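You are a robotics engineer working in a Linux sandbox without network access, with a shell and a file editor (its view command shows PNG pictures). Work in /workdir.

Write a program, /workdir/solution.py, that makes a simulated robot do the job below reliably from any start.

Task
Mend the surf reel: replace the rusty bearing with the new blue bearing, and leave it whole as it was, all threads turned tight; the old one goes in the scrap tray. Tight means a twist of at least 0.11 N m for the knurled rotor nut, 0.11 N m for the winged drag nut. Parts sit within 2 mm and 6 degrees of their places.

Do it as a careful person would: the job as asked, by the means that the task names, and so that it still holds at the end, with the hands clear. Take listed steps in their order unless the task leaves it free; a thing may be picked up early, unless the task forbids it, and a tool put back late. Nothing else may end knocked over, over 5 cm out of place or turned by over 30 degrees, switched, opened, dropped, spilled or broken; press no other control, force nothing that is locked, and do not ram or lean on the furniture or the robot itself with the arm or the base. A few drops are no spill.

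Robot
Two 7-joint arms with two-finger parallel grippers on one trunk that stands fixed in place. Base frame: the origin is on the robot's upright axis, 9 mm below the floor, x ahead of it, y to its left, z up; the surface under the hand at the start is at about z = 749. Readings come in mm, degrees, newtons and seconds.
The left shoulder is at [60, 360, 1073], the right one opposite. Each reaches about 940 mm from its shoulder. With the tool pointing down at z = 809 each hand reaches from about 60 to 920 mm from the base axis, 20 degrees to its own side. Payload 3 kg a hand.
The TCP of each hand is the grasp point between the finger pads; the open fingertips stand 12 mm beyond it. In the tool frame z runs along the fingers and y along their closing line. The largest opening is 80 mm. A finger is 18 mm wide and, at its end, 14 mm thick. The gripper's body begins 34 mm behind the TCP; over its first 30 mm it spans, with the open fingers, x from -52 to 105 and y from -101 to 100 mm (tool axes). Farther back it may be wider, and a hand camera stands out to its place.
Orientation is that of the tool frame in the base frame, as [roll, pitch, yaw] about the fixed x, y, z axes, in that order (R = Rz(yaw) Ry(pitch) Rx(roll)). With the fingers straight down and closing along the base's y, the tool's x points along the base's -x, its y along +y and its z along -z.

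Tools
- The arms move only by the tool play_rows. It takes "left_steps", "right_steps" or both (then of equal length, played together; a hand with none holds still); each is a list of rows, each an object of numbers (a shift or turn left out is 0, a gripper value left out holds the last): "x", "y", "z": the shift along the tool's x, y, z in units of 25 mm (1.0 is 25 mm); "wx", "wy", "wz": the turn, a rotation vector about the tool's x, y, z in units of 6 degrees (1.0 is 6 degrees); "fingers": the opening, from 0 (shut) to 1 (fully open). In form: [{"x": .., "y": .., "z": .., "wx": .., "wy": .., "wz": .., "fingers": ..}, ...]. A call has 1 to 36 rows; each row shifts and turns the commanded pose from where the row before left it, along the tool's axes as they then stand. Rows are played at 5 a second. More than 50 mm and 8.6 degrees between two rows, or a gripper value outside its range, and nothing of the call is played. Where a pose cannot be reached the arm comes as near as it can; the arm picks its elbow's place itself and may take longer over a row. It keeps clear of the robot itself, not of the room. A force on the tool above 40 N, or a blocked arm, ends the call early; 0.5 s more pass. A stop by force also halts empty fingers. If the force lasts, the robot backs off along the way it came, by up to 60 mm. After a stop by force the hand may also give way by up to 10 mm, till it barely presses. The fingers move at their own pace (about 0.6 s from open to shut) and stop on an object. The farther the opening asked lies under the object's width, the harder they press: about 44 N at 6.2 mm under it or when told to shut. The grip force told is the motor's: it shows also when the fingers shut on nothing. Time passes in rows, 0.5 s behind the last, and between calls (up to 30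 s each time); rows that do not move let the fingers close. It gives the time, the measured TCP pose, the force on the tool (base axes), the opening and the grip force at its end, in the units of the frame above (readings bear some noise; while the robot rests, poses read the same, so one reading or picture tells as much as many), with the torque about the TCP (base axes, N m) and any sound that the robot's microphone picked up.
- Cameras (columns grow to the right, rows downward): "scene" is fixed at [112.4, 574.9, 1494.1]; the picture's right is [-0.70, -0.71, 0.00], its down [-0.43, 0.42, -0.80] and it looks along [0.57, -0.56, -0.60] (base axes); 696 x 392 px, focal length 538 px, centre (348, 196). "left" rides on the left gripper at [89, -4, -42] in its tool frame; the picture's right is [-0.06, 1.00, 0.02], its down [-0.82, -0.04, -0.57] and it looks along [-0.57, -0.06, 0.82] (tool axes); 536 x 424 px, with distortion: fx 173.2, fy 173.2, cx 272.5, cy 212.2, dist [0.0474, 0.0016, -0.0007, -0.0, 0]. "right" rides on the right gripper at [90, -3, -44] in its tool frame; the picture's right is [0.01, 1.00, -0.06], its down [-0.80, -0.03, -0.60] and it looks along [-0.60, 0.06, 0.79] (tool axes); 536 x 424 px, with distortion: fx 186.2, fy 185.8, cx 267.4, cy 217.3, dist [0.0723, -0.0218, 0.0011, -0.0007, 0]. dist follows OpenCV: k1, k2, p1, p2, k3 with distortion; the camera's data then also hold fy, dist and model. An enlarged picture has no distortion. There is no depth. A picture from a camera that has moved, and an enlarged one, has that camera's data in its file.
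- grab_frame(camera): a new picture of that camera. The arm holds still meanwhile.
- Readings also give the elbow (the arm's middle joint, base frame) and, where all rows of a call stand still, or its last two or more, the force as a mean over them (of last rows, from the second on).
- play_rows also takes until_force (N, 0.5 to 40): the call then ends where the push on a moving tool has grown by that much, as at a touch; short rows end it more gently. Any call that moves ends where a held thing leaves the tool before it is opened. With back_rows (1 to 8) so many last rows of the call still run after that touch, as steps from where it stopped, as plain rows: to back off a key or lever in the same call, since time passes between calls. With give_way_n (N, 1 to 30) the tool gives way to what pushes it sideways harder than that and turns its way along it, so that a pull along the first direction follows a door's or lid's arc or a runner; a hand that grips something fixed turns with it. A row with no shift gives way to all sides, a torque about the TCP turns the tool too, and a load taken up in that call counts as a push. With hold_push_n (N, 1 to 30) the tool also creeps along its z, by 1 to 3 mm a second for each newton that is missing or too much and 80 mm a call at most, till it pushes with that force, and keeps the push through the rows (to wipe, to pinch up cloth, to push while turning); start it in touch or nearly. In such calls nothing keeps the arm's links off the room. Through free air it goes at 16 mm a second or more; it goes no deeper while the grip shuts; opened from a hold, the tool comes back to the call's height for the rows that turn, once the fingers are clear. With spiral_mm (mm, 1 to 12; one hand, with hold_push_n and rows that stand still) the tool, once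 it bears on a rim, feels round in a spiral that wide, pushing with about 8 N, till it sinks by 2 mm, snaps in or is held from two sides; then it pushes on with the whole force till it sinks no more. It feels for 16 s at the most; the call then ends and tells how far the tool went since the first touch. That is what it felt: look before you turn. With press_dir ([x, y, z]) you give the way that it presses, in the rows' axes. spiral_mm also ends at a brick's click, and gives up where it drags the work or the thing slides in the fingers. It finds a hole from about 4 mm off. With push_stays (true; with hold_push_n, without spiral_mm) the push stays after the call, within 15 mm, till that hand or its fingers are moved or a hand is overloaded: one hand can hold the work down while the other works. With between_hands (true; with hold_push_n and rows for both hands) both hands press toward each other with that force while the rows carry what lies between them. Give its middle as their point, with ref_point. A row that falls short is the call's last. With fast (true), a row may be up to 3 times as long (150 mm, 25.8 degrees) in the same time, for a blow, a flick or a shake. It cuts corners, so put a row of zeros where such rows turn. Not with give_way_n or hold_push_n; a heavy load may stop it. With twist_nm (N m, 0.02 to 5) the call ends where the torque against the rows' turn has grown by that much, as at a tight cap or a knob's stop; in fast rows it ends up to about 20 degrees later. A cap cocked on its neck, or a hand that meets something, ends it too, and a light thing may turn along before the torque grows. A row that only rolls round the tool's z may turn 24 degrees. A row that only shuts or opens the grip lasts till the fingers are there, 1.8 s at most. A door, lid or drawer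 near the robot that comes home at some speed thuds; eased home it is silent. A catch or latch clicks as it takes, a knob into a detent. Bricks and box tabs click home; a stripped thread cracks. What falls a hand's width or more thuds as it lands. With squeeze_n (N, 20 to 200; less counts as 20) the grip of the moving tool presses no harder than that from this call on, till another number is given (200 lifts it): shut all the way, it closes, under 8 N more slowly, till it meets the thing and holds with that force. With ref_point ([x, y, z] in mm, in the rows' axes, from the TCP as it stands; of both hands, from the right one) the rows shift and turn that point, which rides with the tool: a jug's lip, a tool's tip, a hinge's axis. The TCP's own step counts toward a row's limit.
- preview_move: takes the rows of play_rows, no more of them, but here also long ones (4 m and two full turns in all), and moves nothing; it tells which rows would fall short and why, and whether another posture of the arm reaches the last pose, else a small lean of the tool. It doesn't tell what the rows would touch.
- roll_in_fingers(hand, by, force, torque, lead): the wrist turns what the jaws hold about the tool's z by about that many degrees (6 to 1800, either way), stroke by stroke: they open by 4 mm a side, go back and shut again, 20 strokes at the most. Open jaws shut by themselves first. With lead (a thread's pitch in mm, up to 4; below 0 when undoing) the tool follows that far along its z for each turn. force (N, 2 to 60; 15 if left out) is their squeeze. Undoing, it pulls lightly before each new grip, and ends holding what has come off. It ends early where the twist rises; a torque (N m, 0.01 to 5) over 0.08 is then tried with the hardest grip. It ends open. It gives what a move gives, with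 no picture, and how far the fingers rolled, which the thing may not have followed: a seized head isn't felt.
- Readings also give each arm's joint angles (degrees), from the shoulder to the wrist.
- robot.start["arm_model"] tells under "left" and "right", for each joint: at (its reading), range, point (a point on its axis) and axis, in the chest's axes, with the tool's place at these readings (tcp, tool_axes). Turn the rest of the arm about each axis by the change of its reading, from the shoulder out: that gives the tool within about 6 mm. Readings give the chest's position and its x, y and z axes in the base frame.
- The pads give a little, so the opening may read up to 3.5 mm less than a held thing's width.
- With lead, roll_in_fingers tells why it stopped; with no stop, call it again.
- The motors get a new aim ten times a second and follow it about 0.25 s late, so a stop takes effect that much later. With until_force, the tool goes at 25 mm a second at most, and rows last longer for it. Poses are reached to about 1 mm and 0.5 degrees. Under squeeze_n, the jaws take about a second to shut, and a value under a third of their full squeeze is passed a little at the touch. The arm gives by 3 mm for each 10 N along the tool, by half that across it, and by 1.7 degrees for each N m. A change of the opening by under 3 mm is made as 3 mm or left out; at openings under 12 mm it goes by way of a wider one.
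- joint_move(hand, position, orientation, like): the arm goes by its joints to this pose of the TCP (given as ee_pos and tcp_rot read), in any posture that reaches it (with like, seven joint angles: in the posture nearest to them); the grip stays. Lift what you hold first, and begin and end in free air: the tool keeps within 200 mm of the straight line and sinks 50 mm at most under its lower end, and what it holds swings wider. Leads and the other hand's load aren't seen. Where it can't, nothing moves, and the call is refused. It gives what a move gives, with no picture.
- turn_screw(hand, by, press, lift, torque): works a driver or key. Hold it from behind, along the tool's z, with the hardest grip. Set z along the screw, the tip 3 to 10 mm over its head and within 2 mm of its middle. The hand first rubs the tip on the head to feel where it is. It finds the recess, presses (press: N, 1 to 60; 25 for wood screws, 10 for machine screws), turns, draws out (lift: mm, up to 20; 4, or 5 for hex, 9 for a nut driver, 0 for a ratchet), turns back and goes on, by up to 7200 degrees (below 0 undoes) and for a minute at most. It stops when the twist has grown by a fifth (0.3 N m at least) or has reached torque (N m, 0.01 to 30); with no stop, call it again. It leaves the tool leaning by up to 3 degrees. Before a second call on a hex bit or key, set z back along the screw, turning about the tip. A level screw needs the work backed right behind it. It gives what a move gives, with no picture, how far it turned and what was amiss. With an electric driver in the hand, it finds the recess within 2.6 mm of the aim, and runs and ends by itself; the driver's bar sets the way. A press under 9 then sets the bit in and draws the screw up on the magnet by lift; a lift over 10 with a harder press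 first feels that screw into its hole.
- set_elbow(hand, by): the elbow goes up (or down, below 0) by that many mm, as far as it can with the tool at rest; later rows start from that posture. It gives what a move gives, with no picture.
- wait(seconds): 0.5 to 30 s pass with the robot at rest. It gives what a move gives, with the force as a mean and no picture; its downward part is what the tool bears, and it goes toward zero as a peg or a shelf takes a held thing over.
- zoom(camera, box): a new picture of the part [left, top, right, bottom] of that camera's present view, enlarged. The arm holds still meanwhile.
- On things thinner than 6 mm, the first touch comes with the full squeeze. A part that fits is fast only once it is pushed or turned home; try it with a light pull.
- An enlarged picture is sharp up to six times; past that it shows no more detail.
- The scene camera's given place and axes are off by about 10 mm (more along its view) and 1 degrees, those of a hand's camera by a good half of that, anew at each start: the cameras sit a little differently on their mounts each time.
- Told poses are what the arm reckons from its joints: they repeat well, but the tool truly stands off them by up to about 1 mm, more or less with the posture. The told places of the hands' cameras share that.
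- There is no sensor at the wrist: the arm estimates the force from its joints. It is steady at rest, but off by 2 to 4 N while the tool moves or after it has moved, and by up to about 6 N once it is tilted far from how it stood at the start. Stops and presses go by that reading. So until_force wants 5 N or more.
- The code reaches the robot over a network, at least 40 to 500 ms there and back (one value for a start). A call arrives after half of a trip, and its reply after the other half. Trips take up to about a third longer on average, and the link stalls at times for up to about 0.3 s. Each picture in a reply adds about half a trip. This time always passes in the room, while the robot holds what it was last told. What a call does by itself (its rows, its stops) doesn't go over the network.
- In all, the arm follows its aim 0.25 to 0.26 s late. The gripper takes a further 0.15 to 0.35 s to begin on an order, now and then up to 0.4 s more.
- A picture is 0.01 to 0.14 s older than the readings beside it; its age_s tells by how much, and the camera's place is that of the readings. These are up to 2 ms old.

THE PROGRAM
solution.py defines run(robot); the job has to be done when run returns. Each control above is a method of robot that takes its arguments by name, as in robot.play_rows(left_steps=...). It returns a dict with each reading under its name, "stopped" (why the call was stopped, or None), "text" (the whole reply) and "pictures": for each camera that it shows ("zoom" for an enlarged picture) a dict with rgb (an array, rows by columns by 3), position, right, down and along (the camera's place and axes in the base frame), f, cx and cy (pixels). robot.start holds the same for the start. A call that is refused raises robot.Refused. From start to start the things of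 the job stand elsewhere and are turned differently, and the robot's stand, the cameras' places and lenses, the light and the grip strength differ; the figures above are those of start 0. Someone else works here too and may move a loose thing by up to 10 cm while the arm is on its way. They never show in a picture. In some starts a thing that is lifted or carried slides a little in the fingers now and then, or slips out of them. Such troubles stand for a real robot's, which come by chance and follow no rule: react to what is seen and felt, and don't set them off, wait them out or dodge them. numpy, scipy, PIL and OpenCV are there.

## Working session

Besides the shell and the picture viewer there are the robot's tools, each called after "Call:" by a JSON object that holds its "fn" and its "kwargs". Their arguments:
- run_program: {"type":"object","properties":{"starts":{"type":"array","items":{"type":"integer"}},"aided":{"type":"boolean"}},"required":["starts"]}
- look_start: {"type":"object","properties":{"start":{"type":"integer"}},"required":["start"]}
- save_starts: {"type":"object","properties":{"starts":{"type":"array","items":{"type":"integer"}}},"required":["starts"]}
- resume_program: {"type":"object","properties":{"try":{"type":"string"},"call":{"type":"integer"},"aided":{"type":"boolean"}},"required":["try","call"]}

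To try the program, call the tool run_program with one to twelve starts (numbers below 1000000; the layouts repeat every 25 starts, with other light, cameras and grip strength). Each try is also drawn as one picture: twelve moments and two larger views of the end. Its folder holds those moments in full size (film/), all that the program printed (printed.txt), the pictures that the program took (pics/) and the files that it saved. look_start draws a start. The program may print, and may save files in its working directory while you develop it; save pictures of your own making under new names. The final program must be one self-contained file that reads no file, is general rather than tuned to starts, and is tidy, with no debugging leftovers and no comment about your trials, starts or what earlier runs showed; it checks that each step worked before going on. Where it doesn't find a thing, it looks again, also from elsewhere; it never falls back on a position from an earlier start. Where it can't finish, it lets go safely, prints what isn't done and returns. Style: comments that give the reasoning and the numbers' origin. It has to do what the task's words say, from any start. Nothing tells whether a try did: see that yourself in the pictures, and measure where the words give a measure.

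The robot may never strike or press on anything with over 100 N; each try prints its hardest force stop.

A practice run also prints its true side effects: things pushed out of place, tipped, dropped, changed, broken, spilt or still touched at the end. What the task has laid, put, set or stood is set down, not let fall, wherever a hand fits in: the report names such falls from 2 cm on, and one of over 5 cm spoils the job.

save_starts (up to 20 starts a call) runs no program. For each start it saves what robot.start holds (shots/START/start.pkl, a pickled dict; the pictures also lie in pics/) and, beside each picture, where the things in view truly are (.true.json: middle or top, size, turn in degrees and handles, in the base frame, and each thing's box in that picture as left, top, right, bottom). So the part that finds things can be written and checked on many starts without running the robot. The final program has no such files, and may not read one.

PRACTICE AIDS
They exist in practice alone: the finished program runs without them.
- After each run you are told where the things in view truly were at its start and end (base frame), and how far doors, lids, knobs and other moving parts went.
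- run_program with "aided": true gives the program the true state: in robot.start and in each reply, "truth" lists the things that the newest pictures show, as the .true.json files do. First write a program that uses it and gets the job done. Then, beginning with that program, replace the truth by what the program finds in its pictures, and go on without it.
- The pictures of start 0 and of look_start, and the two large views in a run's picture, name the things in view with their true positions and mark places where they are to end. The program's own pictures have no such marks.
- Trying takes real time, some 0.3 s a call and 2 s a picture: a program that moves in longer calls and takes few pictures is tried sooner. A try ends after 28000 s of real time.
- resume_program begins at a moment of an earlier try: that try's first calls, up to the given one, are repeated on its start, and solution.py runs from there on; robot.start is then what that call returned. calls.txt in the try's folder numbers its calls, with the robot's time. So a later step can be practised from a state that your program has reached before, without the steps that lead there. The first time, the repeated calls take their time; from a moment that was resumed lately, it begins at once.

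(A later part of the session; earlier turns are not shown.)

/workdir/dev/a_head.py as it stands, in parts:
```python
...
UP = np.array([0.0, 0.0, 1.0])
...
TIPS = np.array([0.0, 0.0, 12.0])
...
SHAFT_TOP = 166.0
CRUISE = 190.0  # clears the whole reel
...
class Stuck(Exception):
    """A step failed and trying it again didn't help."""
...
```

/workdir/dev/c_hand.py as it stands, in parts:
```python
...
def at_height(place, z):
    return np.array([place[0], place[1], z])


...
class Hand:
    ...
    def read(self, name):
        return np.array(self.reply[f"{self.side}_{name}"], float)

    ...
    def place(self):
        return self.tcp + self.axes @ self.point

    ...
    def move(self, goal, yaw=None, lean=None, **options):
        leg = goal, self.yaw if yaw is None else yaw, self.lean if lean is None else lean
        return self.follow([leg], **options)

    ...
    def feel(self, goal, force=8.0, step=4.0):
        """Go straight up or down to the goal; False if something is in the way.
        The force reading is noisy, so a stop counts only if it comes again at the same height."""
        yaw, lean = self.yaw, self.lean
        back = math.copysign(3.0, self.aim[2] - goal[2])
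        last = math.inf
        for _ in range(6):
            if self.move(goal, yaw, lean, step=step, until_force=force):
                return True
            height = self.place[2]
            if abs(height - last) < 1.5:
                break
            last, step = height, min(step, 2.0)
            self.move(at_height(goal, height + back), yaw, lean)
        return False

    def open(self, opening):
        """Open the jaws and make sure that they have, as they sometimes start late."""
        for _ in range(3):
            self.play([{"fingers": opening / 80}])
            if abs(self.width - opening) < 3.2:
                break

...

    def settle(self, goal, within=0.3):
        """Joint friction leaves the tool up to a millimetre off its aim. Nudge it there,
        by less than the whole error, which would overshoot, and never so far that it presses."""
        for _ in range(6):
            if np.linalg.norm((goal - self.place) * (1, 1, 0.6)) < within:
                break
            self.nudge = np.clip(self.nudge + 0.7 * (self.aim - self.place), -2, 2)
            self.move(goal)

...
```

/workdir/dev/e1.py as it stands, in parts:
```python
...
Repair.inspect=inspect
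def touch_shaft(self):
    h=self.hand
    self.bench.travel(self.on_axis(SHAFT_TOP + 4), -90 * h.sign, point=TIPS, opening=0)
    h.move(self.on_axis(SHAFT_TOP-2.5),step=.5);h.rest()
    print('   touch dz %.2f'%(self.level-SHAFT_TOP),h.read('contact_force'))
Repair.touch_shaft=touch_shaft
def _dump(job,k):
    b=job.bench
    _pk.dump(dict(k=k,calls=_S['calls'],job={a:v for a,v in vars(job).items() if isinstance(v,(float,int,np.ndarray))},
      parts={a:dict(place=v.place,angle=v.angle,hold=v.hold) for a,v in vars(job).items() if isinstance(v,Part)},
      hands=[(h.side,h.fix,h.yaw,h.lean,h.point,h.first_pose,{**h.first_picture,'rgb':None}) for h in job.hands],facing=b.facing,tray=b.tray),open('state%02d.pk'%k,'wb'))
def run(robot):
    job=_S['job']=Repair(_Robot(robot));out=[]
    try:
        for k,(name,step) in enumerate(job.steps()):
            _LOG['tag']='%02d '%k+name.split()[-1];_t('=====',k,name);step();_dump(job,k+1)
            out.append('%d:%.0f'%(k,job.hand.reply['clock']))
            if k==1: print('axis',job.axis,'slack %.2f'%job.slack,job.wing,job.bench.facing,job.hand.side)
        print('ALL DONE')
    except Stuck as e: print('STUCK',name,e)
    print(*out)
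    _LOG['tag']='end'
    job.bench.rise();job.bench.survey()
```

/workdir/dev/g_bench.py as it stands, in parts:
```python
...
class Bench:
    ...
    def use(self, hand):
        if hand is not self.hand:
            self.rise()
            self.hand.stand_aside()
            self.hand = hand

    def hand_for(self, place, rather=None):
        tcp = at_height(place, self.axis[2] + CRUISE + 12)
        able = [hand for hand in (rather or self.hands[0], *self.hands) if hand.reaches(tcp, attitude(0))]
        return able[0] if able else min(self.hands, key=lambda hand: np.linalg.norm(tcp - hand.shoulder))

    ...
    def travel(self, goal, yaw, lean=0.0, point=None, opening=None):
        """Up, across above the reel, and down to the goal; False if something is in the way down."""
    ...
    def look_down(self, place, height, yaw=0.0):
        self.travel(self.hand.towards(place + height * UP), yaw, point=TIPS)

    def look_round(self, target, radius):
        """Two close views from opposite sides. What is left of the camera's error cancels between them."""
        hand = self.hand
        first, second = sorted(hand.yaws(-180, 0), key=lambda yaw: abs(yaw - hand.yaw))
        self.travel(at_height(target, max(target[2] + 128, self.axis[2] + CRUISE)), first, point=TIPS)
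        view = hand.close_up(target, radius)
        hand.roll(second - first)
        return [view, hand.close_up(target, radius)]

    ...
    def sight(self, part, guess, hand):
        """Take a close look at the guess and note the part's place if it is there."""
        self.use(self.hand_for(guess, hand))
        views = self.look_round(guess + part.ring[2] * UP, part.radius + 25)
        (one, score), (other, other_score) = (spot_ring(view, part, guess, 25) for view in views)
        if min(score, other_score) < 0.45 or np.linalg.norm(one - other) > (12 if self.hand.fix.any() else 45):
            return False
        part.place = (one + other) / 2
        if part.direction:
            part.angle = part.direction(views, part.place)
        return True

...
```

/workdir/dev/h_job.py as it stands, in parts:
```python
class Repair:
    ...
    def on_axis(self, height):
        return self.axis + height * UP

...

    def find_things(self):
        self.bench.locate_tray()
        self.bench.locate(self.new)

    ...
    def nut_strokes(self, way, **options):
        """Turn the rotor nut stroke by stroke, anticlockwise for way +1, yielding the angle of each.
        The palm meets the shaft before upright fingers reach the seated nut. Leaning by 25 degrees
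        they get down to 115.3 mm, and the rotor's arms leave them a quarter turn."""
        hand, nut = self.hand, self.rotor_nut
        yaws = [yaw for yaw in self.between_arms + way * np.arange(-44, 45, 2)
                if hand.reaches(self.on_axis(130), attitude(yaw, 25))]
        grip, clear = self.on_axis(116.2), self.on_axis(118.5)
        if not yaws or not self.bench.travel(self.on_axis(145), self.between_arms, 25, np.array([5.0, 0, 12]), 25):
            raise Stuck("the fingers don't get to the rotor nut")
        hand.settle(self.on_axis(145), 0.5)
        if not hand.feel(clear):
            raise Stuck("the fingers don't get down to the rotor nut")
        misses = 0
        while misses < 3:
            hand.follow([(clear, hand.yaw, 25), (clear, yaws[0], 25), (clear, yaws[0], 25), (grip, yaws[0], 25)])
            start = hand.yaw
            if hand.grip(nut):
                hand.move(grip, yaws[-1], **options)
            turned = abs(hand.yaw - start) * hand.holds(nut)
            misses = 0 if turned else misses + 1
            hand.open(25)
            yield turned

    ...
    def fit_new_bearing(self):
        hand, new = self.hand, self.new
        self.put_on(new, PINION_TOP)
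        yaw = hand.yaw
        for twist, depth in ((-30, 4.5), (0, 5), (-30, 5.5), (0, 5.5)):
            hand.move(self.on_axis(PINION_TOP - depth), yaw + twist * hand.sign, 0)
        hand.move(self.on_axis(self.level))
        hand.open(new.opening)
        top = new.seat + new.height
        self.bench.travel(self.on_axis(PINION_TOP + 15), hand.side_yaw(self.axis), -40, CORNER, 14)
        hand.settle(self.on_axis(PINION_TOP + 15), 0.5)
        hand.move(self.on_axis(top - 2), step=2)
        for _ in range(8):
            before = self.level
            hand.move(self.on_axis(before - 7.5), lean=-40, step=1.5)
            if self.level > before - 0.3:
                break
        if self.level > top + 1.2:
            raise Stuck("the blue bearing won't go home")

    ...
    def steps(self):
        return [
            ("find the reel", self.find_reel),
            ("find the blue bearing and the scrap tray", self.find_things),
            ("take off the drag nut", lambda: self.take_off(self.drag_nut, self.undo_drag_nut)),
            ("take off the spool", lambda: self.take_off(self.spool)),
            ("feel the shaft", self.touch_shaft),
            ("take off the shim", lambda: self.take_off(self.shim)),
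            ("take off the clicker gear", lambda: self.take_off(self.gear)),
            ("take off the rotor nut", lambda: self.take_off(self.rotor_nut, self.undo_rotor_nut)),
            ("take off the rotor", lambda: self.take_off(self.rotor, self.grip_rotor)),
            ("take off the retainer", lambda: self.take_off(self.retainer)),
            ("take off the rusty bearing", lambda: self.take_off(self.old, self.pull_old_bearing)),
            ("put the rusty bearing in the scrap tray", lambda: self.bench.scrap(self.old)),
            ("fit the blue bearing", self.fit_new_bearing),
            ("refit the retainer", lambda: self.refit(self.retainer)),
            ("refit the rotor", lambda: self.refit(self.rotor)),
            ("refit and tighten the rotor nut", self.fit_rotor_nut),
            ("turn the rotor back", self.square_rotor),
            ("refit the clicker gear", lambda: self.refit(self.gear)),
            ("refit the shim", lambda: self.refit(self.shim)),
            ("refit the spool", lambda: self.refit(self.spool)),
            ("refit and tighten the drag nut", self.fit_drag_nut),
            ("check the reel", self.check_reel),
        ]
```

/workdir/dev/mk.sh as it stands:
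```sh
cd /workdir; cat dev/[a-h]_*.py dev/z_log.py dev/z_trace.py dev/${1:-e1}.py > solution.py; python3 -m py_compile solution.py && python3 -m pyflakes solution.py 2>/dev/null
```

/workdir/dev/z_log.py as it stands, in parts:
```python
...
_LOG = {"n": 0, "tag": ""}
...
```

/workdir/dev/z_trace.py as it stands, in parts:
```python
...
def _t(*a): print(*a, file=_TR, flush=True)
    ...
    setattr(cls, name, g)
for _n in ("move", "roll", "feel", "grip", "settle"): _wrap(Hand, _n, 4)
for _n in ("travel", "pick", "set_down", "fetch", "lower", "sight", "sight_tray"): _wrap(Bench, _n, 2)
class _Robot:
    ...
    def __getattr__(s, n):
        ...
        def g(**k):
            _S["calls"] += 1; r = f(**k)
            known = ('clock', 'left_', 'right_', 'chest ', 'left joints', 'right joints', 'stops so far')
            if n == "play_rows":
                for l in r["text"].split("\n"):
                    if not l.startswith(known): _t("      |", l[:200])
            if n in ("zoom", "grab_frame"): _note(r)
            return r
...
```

```bash
cd /workdir && awk '/===== 9/,/===== 10/' runs/053_start2/trace.txt | cut -c1-230 | head -60
```

```text
===== 9 take off the retainer
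  travel 0.0 -> True #308 t=659.6 r at=[-140.2    3.6  351.2] y=0 l=0 w=16.2 g=0 F=[0.4 0.5 0.3] Tz=-0.09 j=[ 58. 104.  69.  33.] err=[-0.2  0.   1.2] nud=[0. 0. 0.]
   TRUTH None bearing retainer None -> [-0.4 -0.2 94.8] -91.0 0
   TRUTH None surf reel rotor [  8.6  -0.2 110.8] -> [-182.4   81.8   26.8] -89.0 0
    move 124.5 -35 -> True #313 t=671.1 r at=[  0.4  -0.  115.4] y=125 l=-35 w=43.1 g=0 F=[-2.3  0.5  0. ] Tz=0.17 j=[ 40.  83.  71. -61.] err=[0.4 0.  0.4] nud=[0. 0. 0.]
    feel -> True #313 t=671.1 r at=[  0.4  -0.  115.4] y=125 l=-35 w=43.1 g=0 F=[-2.3  0.5  0. ] Tz=0.17 j=[ 40.  83.  71. -61.] err=[0.4 0.  0.4] nud=[0. 0. 0.]
  travel 124.5 -35 43 -> True #313 t=671.1 r at=[  0.4  -0.  115.4] y=125 l=-35 w=43.1 g=0 F=[-2.3  0.5  0. ] Tz=0.17 j=[ 40.  83.  71. -61.] err=[0.4 0.  0.4] nud=[0. 0. 0.]
    settle 0.6 -> None #313 t=671.1 r at=[  0.4  -0.  115.4] y=125 l=-35 w=43.1 g=0 F=[-2.3  0.5  0. ] Tz=0.17 j=[ 40.  83.  71. -61.] err=[0.4 0.  0.4] nud=[0. 0. 0.]
    move 124.5 -35 -> True #314 t=672.9 r at=[ 0.1  0.3 91. ] y=125 l=-35 w=43.1 g=0 F=[-1.7  0.5 -0.1] Tz=0.01 j=[ 40.  82.  70. -60.] err=[0.2 0.3 0. ] nud=[0. 0. 0.]
    feel -> True #314 t=672.9 r at=[ 0.1  0.3 91. ] y=125 l=-35 w=43.1 g=0 F=[-1.7  0.5 -0.1] Tz=0.01 j=[ 40.  82.  70. -60.] err=[0.2 0.3 0. ] nud=[0. 0. 0.]
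    settle 0.6 -> None #314 t=672.9 r at=[ 0.1  0.3 91. ] y=125 l=-35 w=43.1 g=0 F=[-1.7  0.5 -0.1] Tz=0.01 j=[ 40.  82.  70. -60.] err=[0.2 0.3 0. ] nud=[0. 0. 0.]
    grip retainer 200 -> True #315 t=674.6 r at=[ 0.   0.3 91. ] y=125 l=-35 w=31.9 g=44 F=[-1.8  0.6 -0.1] Tz=0.0 j=[ 40.  82.  70. -60.] err=[0.1 0.3 0. ] nud=[0. 0. 0.]
  pick retainer 124.5 -> True #315 t=674.6 r at=[ 0.1  0.1 91. ] y=125 l=-35 w=31.9 g=44 F=[-1.8  0.6 -0.1] Tz=0.0 j=[ 40.  82.  70. -60.] err=[0.1 0.3 0. ] nud=[0. 0. 0.]
    move 124.5 -35 -> True #316 t=678.7 r at=[  0.2   0.6 172.6] y=125 l=-35 w=31.9 g=44 F=[-1.5  1.8  1.2] Tz=-0.28 j=[ 43.  83.  74. -64.] err=[0.3 0.6 0.6] nud=[0. 0. 0.]
    feel -> True #316 t=678.7 r at=[  0.2   0.6 172.6] y=125 l=-35 w=31.9 g=44 F=[-1.5  1.8  1.2] Tz=-0.28 j=[ 43.  83.  74. -64.] err=[0.3 0.6 0.6] nud=[0. 0. 0.]
      | heard: thud
      | stopped in row 10 (right hand): the held thing left the tool; the commanded pose is now the measured one
    move 117.1 -35 -> False #318 t=683.9 r at=[-249.7 -149.4  142.4] y=117 l=-35 w=21.8 g=0 F=[-2.1  0.4  0.1] Tz=0.17 j=[ 56. 146.  46. -47.] err=[0. 0. 0.] nud=[0. 0. 0.]
      | heard: thud, thud
    move 117.1 -35 -> True #319 t=684.8 r at=[-250.1 -150.1  145.7] y=117 l=-35 w=0.0 g=35 F=[-0.1 -0.2 -0.9] Tz=-0.16 j=[ 56. 146.  46. -48.] err=[-0.  -0.1  0.3] nud=[0. 0. 0.]
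    move 117.1 -35 -> True #321 t=699.4 r at=[-249.8 -150.8   12.2] y=117 l=-35 w=0.0 g=34 F=[-0.7  1.9  0.4] Tz=-0.02 j=[ 42. 138.  55. -26.] err=[ 0.2 -0.8  0.2] nud=[0. 0. 0.]
    feel -> True #321 t=699.4 r at=[-249.8 -150.8   12.2] y=117 l=-35 w=0.0 g=34 F=[-0.7  1.9  0.4] Tz=-0.02 j=[ 42. 138.  55. -26.] err=[ 0.2 -0.8  0.2] nud=[0. 0. 0.]
  travel 117.1 -35 -> True #321 t=699.4 r at=[-249.8 -150.8   12.2] y=117 l=-35 w=0.0 g=34 F=[-0.7  1.9  0.4] Tz=-0.02 j=[ 42. 138.  55. -26.] err=[ 0.2 -0.8  0.2] nud=[0. 0. 0.]
    move 117.1 -35 -> True #322 t=701.4 r at=[-249.7 -149.9   -0.5] y=117 l=-35 w=0.0 g=34 F=[-1.  1.  1.] Tz=0.11 j=[ 41. 137.  56. -24.] err=[0.3 0.1 0.6] nud=[0. 0. 0.]
    feel -> True #322 t=701.4 r at=[-249.7 -149.9   -0.5] y=117 l=-35 w=0.0 g=34 F=[-1.  1.  1.] Tz=0.11 j=[ 41. 137.  56. -24.] err=[0.3 0.1 0.6] nud=[0. 0. 0.]
  lower retainer 117.1 -> True #322 t=701.4 r at=[-249.7 -149.9   -0.5] y=117 l=-35 w=0.0 g=34 F=[-1.  1.  1.] Tz=0.11 j=[ 41. 137.  56. -24.] err=[0.3 0.1 0.6] nud=[0. 0. 0.]
  set_down retainer -> False #323 t=702.9 r at=[-249.7 -149.9   -0.4] y=117 l=-35 w=43.1 g=0 F=[-1.1  1.   1.1] Tz=0.13 j=[ 41. 137.  56. -24.] err=[0.3 0.1 0.6] nud=[0. 0. 0.]
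    move 124.5 -35 -> True #327 t=711.8 r at=[  0.   -0.2 115.1] y=125 l=-35 w=43.1 g=0 F=[-2.   1.4  0.7] Tz=0.01 j=[ 42.  83.  72. -61.] err=[ 0.  -0.2  0.1] nud=[0. 0. 0.]
    feel -> True #327 t=711.8 r at=[  0.   -0.2 115.1] y=125 l=-35 w=43.1 g=0 F=[-2.   1.4  0.7] Tz=0.01 j=[ 42.  83.  72. -61.] err=[ 0.  -0.2  0.1] nud=[0. 0. 0.]
  travel 124.5 -35 43 -> True #327 t=711.8 r at=[  0.   -0.2 115.1] y=125 l=-35 w=43.1 g=0 F=[-2.   1.4  0.7] Tz=0.01 j=[ 42.  83.  72. -61.] err=[ 0.  -0.2  0.1] nud=[0. 0. 0.]
    settle 0.6 -> None #327 t=711.8 r at=[  0.   -0.2 115.1] y=125 l=-35 w=43.1 g=0 F=[-2.   1.4  0.7] Tz=0.01 j=[ 42.  83.  72. -61.] err=[ 0.  -0.2  0.1] nud=[0. 0. 0.]
    move 124.5 -35 -> True #328 t=713.6 r at=[-0.1 -0.2 91.3] y=125 l=-35 w=43.1 g=0 F=[-2.1  0.4  0.5] Tz=0.06 j=[ 41.  82.  70. -60.] err=[-0.2 -0.2  0.3] nud=[0. 0. 0.]
    feel -> True #328 t=713.6 r at=[-0.1 -0.2 91.3] y=125 l=-35 w=43.1 g=0 F=[-2.1  0.4  0.5] Tz=0.06 j=[ 41.  82.  70. -60.] err=[-0.2 -0.2  0.3] nud=[0. 0. 0.]
    settle 0.6 -> None #328 t=713.6 r at=[-0.1 -0.2 91.3] y=125 l=-35 w=43.1 g=0 F=[-2.1  0.4  0.5] Tz=0.06 j=[ 41.  82.  70. -60.] err=[-0.2 -0.2  0.3] nud=[0. 0. 0.]
    grip retainer 200 -> False #329 t=715.3 r at=[-0.  -0.1 91. ] y=125 l=-35 w=20.2 g=44 F=[-0.6  0.6  0.7] Tz=0.02 j=[ 41.  82.  70. -60.] err=[-0.1 -0.1  0. ] nud=[0. 0. 0.]
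  pick retainer 124.5 -> False #330 t=716.5 r at=[-0.  -0.1 91. ] y=125 l=-35 w=43.4 g=0 F=[-1.4 -0.1  0.5] Tz=0.0 j=[ 41.  82.  70. -60.] err=[-0.1 -0.1  0. ] nud=[0. 0. 0.]
  travel 180 -> True #331 t=720.8 r at=[-249.4 -150.6  190.2] y=180 l=0 w=43.4 g=0 F=[0.6 0.4 0.5] Tz=-0.04 j=[  96.  142.   60. -128.] err=[ 0.6 -0.6  0.2] nud=[0. 0. 0.]
   TRUTH None bearing retainer [-0.4 -0.2 94.8] -> [-246.4  352.8 -736.2] -65.0 180
    roll -180 -> True #334 t=724.4 r at=[-250.1 -150.   190.5] y=0 l=0 w=43.4 g=0 F=[1.4 1.6 0.7] Tz=0.06 j=[113. 146.  40.  26.] err=[-0.2 -0.   0.5] nud=[0. 0. 0.]
   ring retainer [-233.6 -136.3    0. ] 0.01
   ring retainer [-251.  -151.5    0. ] 0.01
  sight retainer -> False #336 t=725.4 r at=[-250.  -149.9  190.2] y=0 l=0 w=43.4 g=0 F=[ 1.1  0.3 -0.1] Tz=-0.03 j=[113. 146.  40.  25.] err=[-0.1  0.1  0.2] nud=[0. 0. 0.]
  travel 0 -> True #337 t=726.8 r at=[-243.9 -143.8  260.3] y=0 l=0 w=43.4 g=0 F=[1.2 0.1 2.4] Tz=-0.17 j=[122. 140.  54.  30.] err=[-0.1 -0.1  0.3] nud=[0. 0. 0.]
   ring retainer [-179.5 -169.9    0. ] 0.14
  travel 0 -> True #340 t=729.6 r at=[-247.8 -293.5  259.7] y=0 l=0 w=43.4 g=0 F=[-0.3  0.7  0.8] Tz=0.18 j=[116. 142.  58.  18.] err=[-0.1  0.1 -0.3] nud=[0. 0. 0.]
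   TRUTH None pinion gear None -> [-115.4 -622.2    5.8] -71.0 0
   ring retainer [-241.4 -401.1    0. ] 0.14
  travel 0 -> True #343 t=732.8 r at=[ -93.9 -147.   260. ] y=0 l=0 w=43.4 g=0 F=[ 0.5 -0.9  0.2] Tz=-0.08 j=[ 64. 110.  61.  27.] err=[-0.   0.6 -0. ] nud=[0. 0. 0.]
   ring retainer [-123.4 -151.3    0. ] 0.21
  travel 0 -> True #346 t=736.0 r at=[-240.2    6.2  259.6] y=0 l=0 w=43.4 g=0 F=[0.4 0.3 1.1] Tz=-0.19 j=[102. 130.  52.  38.] err=[-0.2 -0.1 -0.4] nud=[0. 0. 0.]
   ring retainer [-218.9  -19.8    0. ] 0.11
  travel 0 -> True #349 t=739.7 r at=[ -97.9 -297.7  260.5] y=0 l=0 w=43.4 g=0 F=[-1.   0.9  0.2] Tz=-0.29 j=[ 68. 112.  60.  13.] err=[-0.1 -0.2  0.5] nud=[0. 0. 0.]
   TRUTH None white spacer sleeve None -> [  -5.4 -578.2    6.8] -105.0 0
   TRUTH None red sealed bearing None -> [ -49.4 -621.2    3.8] -80.0 0
   ring retainer [-115.6 -401.5   -0. ] 0.16
  travel 0 -> True #352 t=743.3 r at=[-89.7   1.8 259.7] y=0 l=0 w=43.4 g=0 F=[ 0.  -0.6  1.1] Tz=-0.17 j=[62. 99. 67. 43.] err=[ 0.2 -0.5 -0.3] nud=[0. 0. 0.]
   TRUTH None rusty bearing None -> [-0.4 -0.2 92.8] -91.0 0
   ring retainer [-122.   -19.7    0. ] 0.49
  travel 0 -> True #355 t=745.9 r at=[-121.5  -20.1  190.6] y=0 l=0 w=43.4 g=0 F=[0.7 0.1 0.6] Tz=0.08 j=[ 60. 112.  56.  45.] err=[ 0.6 -0.4  0.6] nud=[0. 0. 0.]
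    roll 180 -> True #358 t=749.5 r at=[-121.8  -19.8  190.5] y=180 l=0 w=43.4 g=0 F=[1.  0.7 0.7] Tz=-0.1 j=[  81.  109.   73. -122.] err=[ 0.3 -0.1  0.5] nud=[0. 0. 0.]
```

```bash
cd /workdir && for s in 7 8 9 11; do echo "#### $s"; awk '/===== 12/,/===== 13/' runs/053_start$s/trace.txt | grep "l=-40\|TRUTH.*blue" | cut -c1-130 | tail -12; done;  awk '/===== 15/,/===== 16/' runs/053_start8/trace.txt | grep -v "grip\|nudxx" | cut -c1-135 | sed -n '22,150p'
```

```text
#### 7
    move 126.1 -40 -> True #505 t=1001.8 r at=[  0.3  -0.1 136. ] y=126 l=-40 w=14.0 g=0 F=[1.6 1.2 0.8] Tz=-0.14 j=[-12.  70.  58
    feel -> True #505 t=1001.8 r at=[  0.3  -0.1 136. ] y=126 l=-40 w=14.0 g=0 F=[1.6 1.2 0.8] Tz=-0.14 j=[-12.  70.  58. -77.] er
  travel 126.1 -40 14 -> True #505 t=1001.8 r at=[  0.3  -0.1 136. ] y=126 l=-40 w=14.0 g=0 F=[1.6 1.2 0.8] Tz=-0.14 j=[-12.  70. 
    settle 0.5 -> None #505 t=1001.8 r at=[  0.3  -0.1 136. ] y=126 l=-40 w=14.0 g=0 F=[1.6 1.2 0.8] Tz=-0.14 j=[-12.  70.  58. -7
    move -> True #506 t=1006.5 r at=[  0.8   0.6 106. ] y=126 l=-40 w=14.2 g=1 F=[ 0.4 -2.  13.9] Tz=-0.03 j=[-13.  69.  56. -75.]
    move -> True #507 t=1007.5 r at=[  0.8   0.6 106. ] y=126 l=-40 w=14.2 g=1 F=[ 1.3 -2.2 11.2] Tz=-0.05 j=[-13.  69.  56. -75.]
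    move -> True #508 t=1008.7 r at=[ -1.3   0.1 189.6] y=126 l=-40 w=14.0 g=0 F=[1.9 0.9 1.9] Tz=-0.22 j=[-12.  70.  61. -80.] er
#### 8
   TRUTH None blue bearing [ 38.3 110.5   4.1] -> [ -0.7   0.5 173.1] 42.0 0
    move -136.3 -40 -> True #407 t=865.0 l at=[  0.1   0.4 136.3] y=-136 l=-40 w=13.5 g=0 F=[ 2.5 -0.1  4. ] Tz=0.39 j=[ 115.  104
    feel -> True #407 t=865.0 l at=[  0.1   0.4 136.3] y=-136 l=-40 w=13.5 g=0 F=[ 2.5 -0.1  4. ] Tz=0.39 j=[ 115.  104.   41. -10
  travel -136.3 -40 14 -> True #407 t=865.0 l at=[  0.1   0.4 136.3] y=-136 l=-40 w=13.5 g=0 F=[ 2.5 -0.1  4. ] Tz=0.39 j=[ 115.  
    settle 0.5 -> None #407 t=865.0 l at=[  0.1   0.4 136.3] y=-136 l=-40 w=13.5 g=0 F=[ 2.5 -0.1  4. ] Tz=0.39 j=[ 115.  104.   4
    move -> True #408 t=869.6 l at=[  1.   -0.3 102.9] y=-136 l=-40 w=14.0 g=1 F=[ 2.4  0.7 17.2] Tz=0.49 j=[ 117.  104.   38. -10
    move -> True #409 t=870.7 l at=[  0.9   0.2 101.4] y=-136 l=-40 w=14.0 g=1 F=[ 2.7  0.4 16.6] Tz=0.43 j=[ 118.  104.   38. -10
    move -> True #410 t=871.5 l at=[  1.1   0.1 100.2] y=-136 l=-40 w=14.0 g=2 F=[ 2.2  0.8 16.4] Tz=0.41 j=[ 118.  104.   38. -10
    move -> True #411 t=872.4 l at=[ 1.1  0.1 98.7] y=-136 l=-40 w=14.0 g=0 F=[ 2.7  0.3 16.4] Tz=0.53 j=[ 118.  104.   38. -103.]
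    move -> True #412 t=873.2 l at=[ 1.  -0.1 97.6] y=-136 l=-40 w=14.0 g=1 F=[ 2.4  0.6 16.9] Tz=0.53 j=[ 118.  104.   38. -103.]
    move -> True #413 t=874.1 l at=[ 1.  -0.2 97.4] y=-136 l=-40 w=14.0 g=1 F=[ 1.8  1.1 19.1] Tz=0.53 j=[ 118.  104.   38. -103.]
#### 9
  travel 126.5 -40 14 -> True #410 t=848.4 r at=[  0.3  -0.3 135.5] y=126 l=-40 w=13.9 g=0 F=[-1.  -0.7  1.5] Tz=0.43 j=[  6.  76.
    move -> True #411 t=849.2 r at=[  0.6  -0.2 135.6] y=126 l=-40 w=13.9 g=0 F=[-1.4 -1.1  1.4] Tz=0.45 j=[  6.  76.  62. -69.] e
    move -> True #412 t=850.0 r at=[ -0.5   0.7 136.5] y=126 l=-40 w=13.9 g=0 F=[-0.5 -0.3  0.3] Tz=0.28 j=[  6.  77.  62. -69.] e
    move -> True #413 t=850.7 r at=[  0.9  -0.1 135.5] y=126 l=-40 w=13.9 g=0 F=[-0.2 -0.9 -0.2] Tz=0.42 j=[  6.  76.  62. -69.] e
    move -> True #414 t=851.5 r at=[ -0.5  -0.3 136.8] y=126 l=-40 w=13.9 g=0 F=[ 0.5 -1.3  0.2] Tz=0.34 j=[  6.  77.  62. -69.] e
    move -> True #415 t=852.3 r at=[ -0.5  -0.3 135.6] y=126 l=-40 w=13.9 g=0 F=[ 0.1 -2.4  0.9] Tz=0.42 j=[  6.  77.  61. -69.] e
    move -> True #416 t=853.1 r at=[  0.    0.  135.8] y=126 l=-40 w=13.9 g=0 F=[-1.  -1.5  1.4] Tz=0.4 j=[  6.  76.  62. -69.] er
    settle 0.5 -> None #416 t=853.1 r at=[  0.    0.  135.8] y=126 l=-40 w=13.9 g=0 F=[-1.  -1.5  1.4] Tz=0.4 j=[  6.  76.  62. -6
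    move -> True #417 t=857.7 r at=[  0.9   1.1 105.8] y=126 l=-40 w=14.6 g=2 F=[-0.9 -2.8 15.3] Tz=0.37 j=[  5.  76.  60. -67.] e
    move -> True #418 t=858.5 r at=[  1.    1.1 105.7] y=126 l=-40 w=14.6 g=2 F=[-0.3 -2.7 14.1] Tz=0.37 j=[  5.  76.  60. -67.] e
    move -> True #419 t=859.7 r at=[  0.4   0.2 190.3] y=126 l=-40 w=13.9 g=0 F=[-0.6 -0.1 -0.1] Tz=0.23 j=[  6.  76.  65. -73.] e
   TRUTH None blue bearing [ -0.3  -0.2 173.3] -> [  0.7   0.8 100.3] 122.0 1
#### 11
  travel -120.9 -40 14 -> True #408 t=823.6 l at=[  0.3   0.3 136.4] y=-121 l=-40 w=14.0 g=0 F=[ 0.1  0.6 -0.3] Tz=-0.16 j=[ 22.  
    move -> True #409 t=824.5 l at=[  0.3   0.3 136.6] y=-121 l=-40 w=14.0 g=0 F=[ 0.1  0.5 -0.2] Tz=-0.15 j=[ 22.  76.  68. -66.]
    move -> True #410 t=825.3 l at=[ -0.4  -0.8 135.4] y=-121 l=-40 w=14.0 g=0 F=[ 0.2  1.1 -0.6] Tz=-0.22 j=[ 22.  76.  68. -66.]
    move -> True #411 t=826.0 l at=[  0.4   0.4 135.5] y=-121 l=-40 w=14.0 g=0 F=[ 0.4  1.3 -1. ] Tz=-0.17 j=[ 22.  76.  68. -66.]
    move -> True #412 t=826.8 l at=[ -0.6   0.5 136.7] y=-121 l=-40 w=14.0 g=0 F=[ 0.5  0.1 -2.8] Tz=-0.07 j=[ 22.  76.  68. -66.]
    move -> True #413 t=827.6 l at=[  0.5  -0.5 135.8] y=-121 l=-40 w=14.0 g=0 F=[ 0.3 -0.4 -0.4] Tz=-0.04 j=[ 22.  76.  68. -66.]
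    move -> True #414 t=828.3 l at=[ -0.1  -0.6 136.3] y=-121 l=-40 w=14.0 g=0 F=[ 1.  -0.5  0.1] Tz=-0.01 j=[ 22.  76.  68. -66.]
    settle 0.5 -> None #414 t=828.3 l at=[ -0.1  -0.6 136.3] y=-121 l=-40 w=14.0 g=0 F=[ 1.  -0.5  0.1] Tz=-0.01 j=[ 22.  76.  68.
    move -> True #415 t=832.9 l at=[  0.5  -0.8 105.8] y=-121 l=-40 w=14.4 g=2 F=[-2.6  3.2 15.5] Tz=0.03 j=[ 21.  75.  66. -64.] 
    move -> True #416 t=833.7 l at=[  0.5  -0.8 105.8] y=-121 l=-40 w=14.4 g=2 F=[-2.3  3.  14.3] Tz=0.03 j=[ 21.  75.  66. -64.] 
    move -> True #417 t=834.8 l at=[ -1.1   0.2 189.7] y=-121 l=-40 w=14.0 g=0 F=[ 0.3 -1.2 -1.3] Tz=0.06 j=[ 24.  76.  71. -69.] 
   TRUTH None blue bearing [ -0.9  -0.7 173.3] -> [  0.1   0.3 100.3] -15.0 0
    move -> True #477 t=996.8 l at=[  0.7  -0.3 168.8] y=-44 l=0 w=19.0 g=32 F=[ 1.7 -2.5  0. ] Tz=0.1 j=[52. 97. 60.  9.] err=[ 0.6 -0
    move -> True #478 t=997.7 l at=[ -0.1   0.1 168.8] y=-44 l=0 w=19.0 g=32 F=[ 1.8 -3.1 -0.1] Tz=0.09 j=[52. 97. 59.  9.] err=[-0.1  
    settle -> None #478 t=997.7 l at=[ -0.1   0.1 168.8] y=-44 l=0 w=19.0 g=32 F=[ 1.8 -3.1 -0.1] Tz=0.09 j=[52. 97. 59.  9.] err=[-0.1
    move -44.0 0.0 -> True #479 t=999.5 l at=[ -0.5   0.1 160.2] y=-44 l=0 w=19.0 g=32 F=[ 1.7 -0.8  1. ] Tz=0.0 j=[51. 97. 59. 10.] er
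    feel -> True #479 t=999.5 l at=[ -0.5   0.1 160.2] y=-44 l=0 w=19.0 g=32 F=[ 1.7 -0.8  1. ] Tz=0.0 j=[51. 97. 59. 10.] err=[-0.5  0
      | stopped in row 13 (left hand): the force on the tool changed by as much as was asked; the commanded pose now lies on the row's 
    move -44.0 0.0 -> False #480 t=1003.1 l at=[  0.1  -0.1 112.2] y=-44 l=0 w=19.0 g=32 F=[1.7 0.8 0.9] Tz=0.08 j=[47. 97. 54. 11.] er
    move -44.0 0.0 -> True #481 t=1004.0 l at=[ -0.1  -0.2 115.6] y=-44 l=0 w=19.0 g=32 F=[ 1.1  0.3 -0.4] Tz=0.05 j=[47. 97. 55. 10.] 
    move -44.0 0.0 -> True #482 t=1005.2 l at=[  0.1   0.2 112.3] y=-44 l=0 w=19.0 g=32 F=[0.7 0.6 2. ] Tz=0.13 j=[47. 97. 55. 11.] err
    feel -> True #482 t=1005.2 l at=[  0.1   0.2 112.3] y=-44 l=0 w=19.0 g=32 F=[0.7 0.6 2. ] Tz=0.13 j=[47. 97. 55. 11.] err=[0.  0.2 
    roll -90 -0.6 -> True #483 t=1006.9 l at=[ -0.1   0.1 112.1] y=-134 l=0 w=19.0 g=31 F=[-0.7  0.9  4.4] Tz=0.08 j=[ 59.  96.  62. -7
    move -89.0 25 -> True #487 t=1016.2 l at=[ -0.3  -0.4 144.6] y=-89 l=25 w=24.0 g=0 F=[-0.5 -2.9 -0.2] Tz=-0.03 j=[ 62. 108.  37. -4
    feel -> True #487 t=1016.2 l at=[ -0.3  -0.4 144.6] y=-89 l=25 w=24.0 g=0 F=[-0.5 -2.9 -0.2] Tz=-0.03 j=[ 62. 108.  37. -42.] err=[
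  travel -89.0 25 25 -> True #487 t=1016.2 l at=[ -0.3  -0.4 144.6] y=-89 l=25 w=24.0 g=0 F=[-0.5 -2.9 -0.2] Tz=-0.03 j=[ 62. 108.  37.
    move -> True #488 t=1017.1 l at=[ -0.2  -0.4 144.8] y=-89 l=25 w=24.0 g=0 F=[-0.4 -2.8 -0.2] Tz=-0.03 j=[ 62. 108.  37. -42.] err=[
    settle 0.5 -> None #488 t=1017.1 l at=[ -0.2  -0.4 144.8] y=-89 l=25 w=24.0 g=0 F=[-0.4 -2.8 -0.2] Tz=-0.03 j=[ 62. 108.  37. -42.]
    move -89.0 25 -> True #489 t=1019.1 l at=[  0.    0.2 118.3] y=-89 l=25 w=24.0 g=0 F=[-0.7 -3.  -1. ] Tz=-0.09 j=[ 60. 107.  35. -4
    feel -> True #489 t=1019.1 l at=[  0.    0.2 118.3] y=-89 l=25 w=24.0 g=0 F=[-0.7 -3.  -1. ] Tz=-0.09 j=[ 60. 107.  35. -42.] err=[
    move -133.0 -> True #492 t=1025.9 l at=[  0.4   0.4 116.4] y=-133 l=25 w=19.5 g=32 F=[-0.9 -3.7 -2.8] Tz=-0.15 j=[ 67.  90.  65. -8
    move -133.0 -> True #496 t=1035.4 l at=[  0.2   0.5 116.2] y=-133 l=25 w=19.5 g=32 F=[ 2.5 -4.7  1.5] Tz=-0.21 j=[ 67.  90.  65. -8
    move -133.0 -> True #500 t=1045.6 l at=[  0.3   0.3 116.1] y=-133 l=25 w=19.5 g=32 F=[ 1.5 -2.6 -0.5] Tz=-0.07 j=[ 67.  90.  65. -8
    move -133.0 -> True #504 t=1054.8 l at=[  0.2   0.4 116. ] y=-133 l=25 w=19.5 g=32 F=[ 1.6 -3.3 -0.6] Tz=-0.24 j=[ 67.  90.  65. -8
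    move -133.0 -> True #508 t=1064.0 l at=[  0.3   0.4 115.9] y=-133 l=25 w=19.5 g=32 F=[ 0.5 -3.2  0.1] Tz=-0.3 j=[ 67.  90.  65. -86
    move -133.0 -> True #512 t=1073.5 l at=[  0.1   0.3 116.2] y=-133 l=25 w=19.5 g=32 F=[ 3.1 -4.8 -0.8] Tz=-0.07 j=[ 68.  90.  66. -8
    move -133.0 -> True #516 t=1083.2 l at=[  0.4   0.4 116.3] y=-133 l=25 w=19.5 g=32 F=[ 1.1 -4.1  0.6] Tz=-0.13 j=[ 67.  90.  65. -8
    move -133.0 -> True #520 t=1092.8 l at=[  0.3   0.2 116.3] y=-133 l=25 w=19.5 g=32 F=[ 3.1 -4.8 -1.7] Tz=-0.09 j=[ 68.  90.  66. -8
    move -133.0 -> True #524 t=1102.6 l at=[  0.2   0.3 116.2] y=-133 l=25 w=19.5 g=32 F=[-0.2 -2.9  0.1] Tz=-0.16 j=[ 68.  90.  65. -8
    move -133.0 -> True #528 t=1112.3 l at=[  0.3   0.4 116.5] y=-133 l=25 w=19.2 g=32 F=[ 0.1 -5.4 -0.4] Tz=-0.17 j=[ 68.  90.  65. -8
    move -133.0 -> True #532 t=1121.5 l at=[  0.3   0.1 116.2] y=-133 l=25 w=19.2 g=32 F=[ 1.3 -4.6 -0.4] Tz=-0.07 j=[ 68.  90.  66. -8
    move -133.0 -> True #536 t=1131.1 l at=[  0.5   0.5 116.2] y=-133 l=25 w=19.2 g=32 F=[ 3.5 -3.5 -0.4] Tz=-0.11 j=[ 68.  90.  66. -8
    move -133.0 -> True #540 t=1141.0 l at=[  0.3   0.3 116.3] y=-133 l=25 w=19.2 g=32 F=[-0.4 -4.9  1. ] Tz=-0.12 j=[ 68.  90.  65. -8
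    move -133.0 -> True #544 t=1151.3 l at=[  0.6   0.5 116.4] y=-133 l=25 w=19.0 g=32 F=[ 0.9 -1.9 -1.6] Tz=-0.14 j=[ 67.  90.  65. -8
    move -133.0 -> True #548 t=1160.5 l at=[  0.4  -0.  116.2] y=-133 l=25 w=19.0 g=32 F=[-0.7 -2.1 -1.1] Tz=-0.17 j=[ 67.  90.  65. -8
    move -133.0 -> True #552 t=1170.1 l at=[  0.3   0.5 115.9] y=-133 l=25 w=18.8 g=32 F=[-0.6 -0.6 -1.4] Tz=0.04 j=[ 67.  90.  65. -86
    move -133.0 -> True #556 t=1179.6 l at=[  0.2   0.6 116.4] y=-133 l=25 w=19.0 g=32 F=[ 0.5 -2.4 -0.9] Tz=-0.24 j=[ 68.  90.  66. -8
    move -133.0 -> True #560 t=1188.8 l at=[  0.2   0.4 116.3] y=-133 l=25 w=19.0 g=32 F=[ 0.2 -3.7 -0.4] Tz=-0.22 j=[ 69.  90.  66. -8
    move -133.0 -> True #564 t=1198.3 l at=[  0.2   0.5 116.5] y=-133 l=25 w=19.0 g=32 F=[ 2.4 -3.6  0. ] Tz=-0.23 j=[ 68.  90.  66. -8
    move -133.0 -> True #568 t=1208.0 l at=[  0.1   0.2 116.3] y=-133 l=25 w=19.0 g=32 F=[ 1.4 -2.3  0.4] Tz=-0.13 j=[ 68.  90.  66. -8
    move -133.0 -> True #572 t=1217.2 l at=[  0.3   0.3 116.5] y=-133 l=25 w=19.2 g=32 F=[ 0.7 -2.5  0.3] Tz=-0.34 j=[ 68.  90.  66. -8
    move -133.0 -> True #576 t=1226.4 l at=[ -0.1  -0.  116.6] y=-133 l=25 w=19.2 g=32 F=[-1.8 -2.5 -0.9] Tz=-0.16 j=[ 68.  90.  66. -8
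    move -133.0 -> True #580 t=1235.4 l at=[ -0.2   0.1 116. ] y=-133 l=25 w=19.2 g=32 F=[-1.  -4.1  0.5] Tz=-0.18 j=[ 69.  90.  66. -8
    move -133.0 -> True #584 t=1244.7 l at=[  1.    1.  116.7] y=-133 l=25 w=19.0 g=32 F=[ 1.9 -4.2  1.2] Tz=0.03 j=[ 68.  90.  66. -86
    move -133.0 -> True #588 t=1254.3 l at=[  0.7   0.8 120.5] y=-133 l=25 w=5.8 g=32 F=[0.5 2.2 8.1] Tz=-0.03 j=[ 68.  90.  66. -86.] 
    move -133.0 -> True #592 t=1264.0 l at=[  0.9   0.9 120.3] y=-133 l=25 w=5.8 g=32 F=[-1.9 -0.9  7.5] Tz=-0.04 j=[ 68.  90.  66. -86
    move -133.0 -> True #596 t=1273.3 l at=[  0.6   0.8 120.5] y=-133 l=25 w=5.8 g=32 F=[ 0.3 -2.1  4.8] Tz=0.09 j=[ 68.  90.  65. -86.
    move -> True #598 t=1276.0 l at=[ -0.1   0.  190.5] y=-133 l=25 w=24.8 g=0 F=[-0.1 -1.5 -2.2] Tz=-0.25 j=[ 72.  89.  71. -85.] err=
  travel 0.0 -> True #599 t=1281.3 l at=[-139.7   -3.5  350. ] y=0 l=0 w=24.8 g=0 F=[-0.6 -0.2  1.1] Tz=-0.1 j=[ 74. 113.  67.  40.] er
   TRUTH None knurled rotor nut [ -0.7   0.5 174.1] -> [  0.3   0.5 111.1] -10.0 0
```

View /workdir/runs/053_start2/film.png

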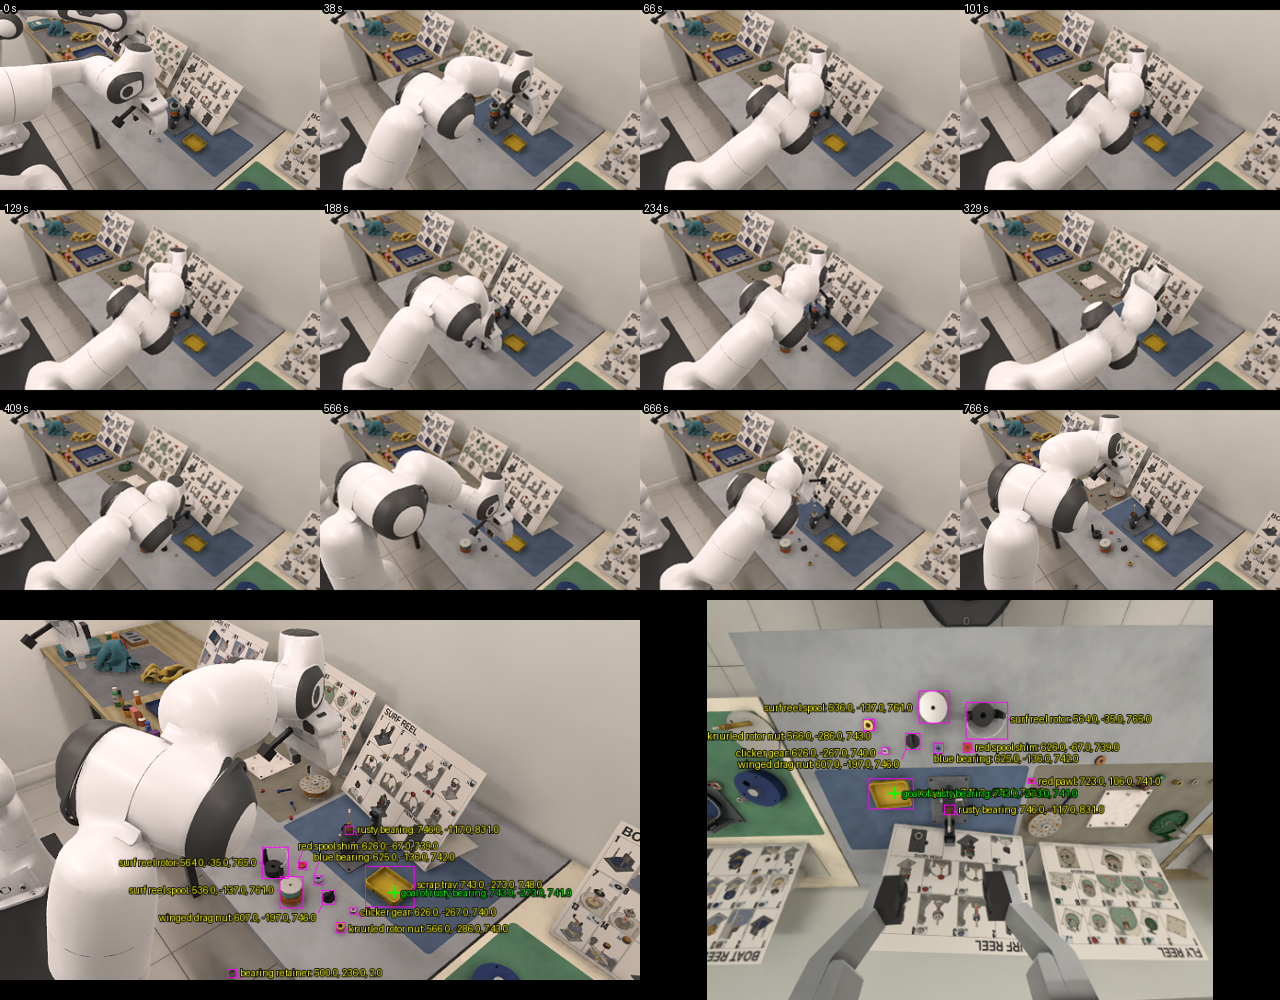

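```bash
cd /workdir && python3 - <<'EOF'
p='dev/c_hand.py';s=open(p).read()
s=s.replace('''    def open(self, opening):''','''    def press(self, force, lowest):
        """Push straight down till the tool bears about that force; False if it sinks to `lowest` instead.
        The arm gives 0.3 mm a newton or more, so steps of that size never overshoot."""
        free = self.read("contact_force")[2]
        for _ in range(25):
            missing = force + free - self.read("contact_force")[2]
            if missing < 2 or self.place[2] < lowest or not self.move(self.aim - 0.3 * missing * UP, step=2):
                break
        return self.place[2] > lowest

    def open(self, opening):''')
s=s.replace("def settle(self, goal, within=0.3):","def settle(self, goal, within=0.5):")
s=s.replace("(goal - self.place) * (1, 1, 0.6)) < within","(goal - self.place) * (1, 1, 0.5)) < within")
s=s.replace('''            height = self.place[2]
            if abs(height - last) < 1.5:''','''            height = self.place[2]
            if abs(height - last) < 1.5 or "left the tool" in self.reply["text"]:''')
open(p,'w').write(s)

p='dev/h_job.py';s=open(p).read()
a=s.index("        hand.move(self.on_axis(top - 2), step=2)");b=s.index("            raise Stuck(\"the blue bearing won't go home\")")
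s=s[:a]+"        if not hand.press(33, self.axis[2] + top - 3) or self.level > top + 1.2:\n"+s[b:]
s=s.replace("        grip, clear = self.on_axis(116.2), self.on_axis(118.5)\n","        clear = self.on_axis(118.5)\n")
s=s.replace('''        if not hand.feel(clear):
            raise Stuck("the fingers don't get down to the rotor nut")
''','''        if not hand.feel(clear) or not hand.press(9, clear[2] - 6) or self.level > 117:
            raise Stuck("the fingers don't get down to the rotor nut")
        grip = self.on_axis(self.level + 0.4)
''')
s=s.replace('''    def find_things(self):''','''    def feel_shaft(self):
        """The camera tells heights to within 1.5 mm, a touch on the bared shaft better than that."""
        top = self.on_axis(SHAFT_TOP)
        self.bench.travel(top + 4 * UP, self.between_arms, point=TIPS, opening=0)
        if not self.hand.press(9, top[2] - 4):
            raise Stuck("the shaft isn't where the reel was seen")
        self.axis[2] = self.hand.place[2] - SHAFT_TOP

    def find_things(self):''')
s=s.replace("self.touch_shaft","self.feel_shaft")
open(p,'w').write(s)

p='dev/g_bench.py';s=open(p).read()
s=s.replace("        self.travel(at_height(target, max(target[2] + 128, self.axis[2] + CRUISE)), first, point=TIPS)\n","        self.look_down(target, max(128, self.axis[2] + CRUISE - target[2]), first)\n")
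s=s.replace('''        self.use(self.hand_for(guess, hand))
        views''','''        guess = at_height(guess, self.axis[2])
        self.use(self.hand_for(guess, hand))
        views''')
open(p,'w').write(s)
p='dev/e1.py';s=open(p).read()
a=s.index('def touch_shaft');b=s.index('def _dump');s=s[:a]+s[b:]
s=s.replace("            if k==1: print(","            if k==4: print('z',job.axis[2].round(1))\n            if k==1: print(")
open(p,'w').write(s)
p='dev/z_trace.py';s=open(p).read()
s=s.replace('"grip", "settle")','"grip", "settle", "press")')
s=s.replace('''                    if not l.startswith(known): _t("      |", l[:200])''','''                    if not l.startswith(known): _t("      |", l[:200])
                    if "heard" in l or "left the tool" in l: print("!!", r["clock"], _LOG["tag"], l[:70])''')
open(p,'w').write(s)
EOF
sh dev/mk.sh
```

```text
(no output)
```

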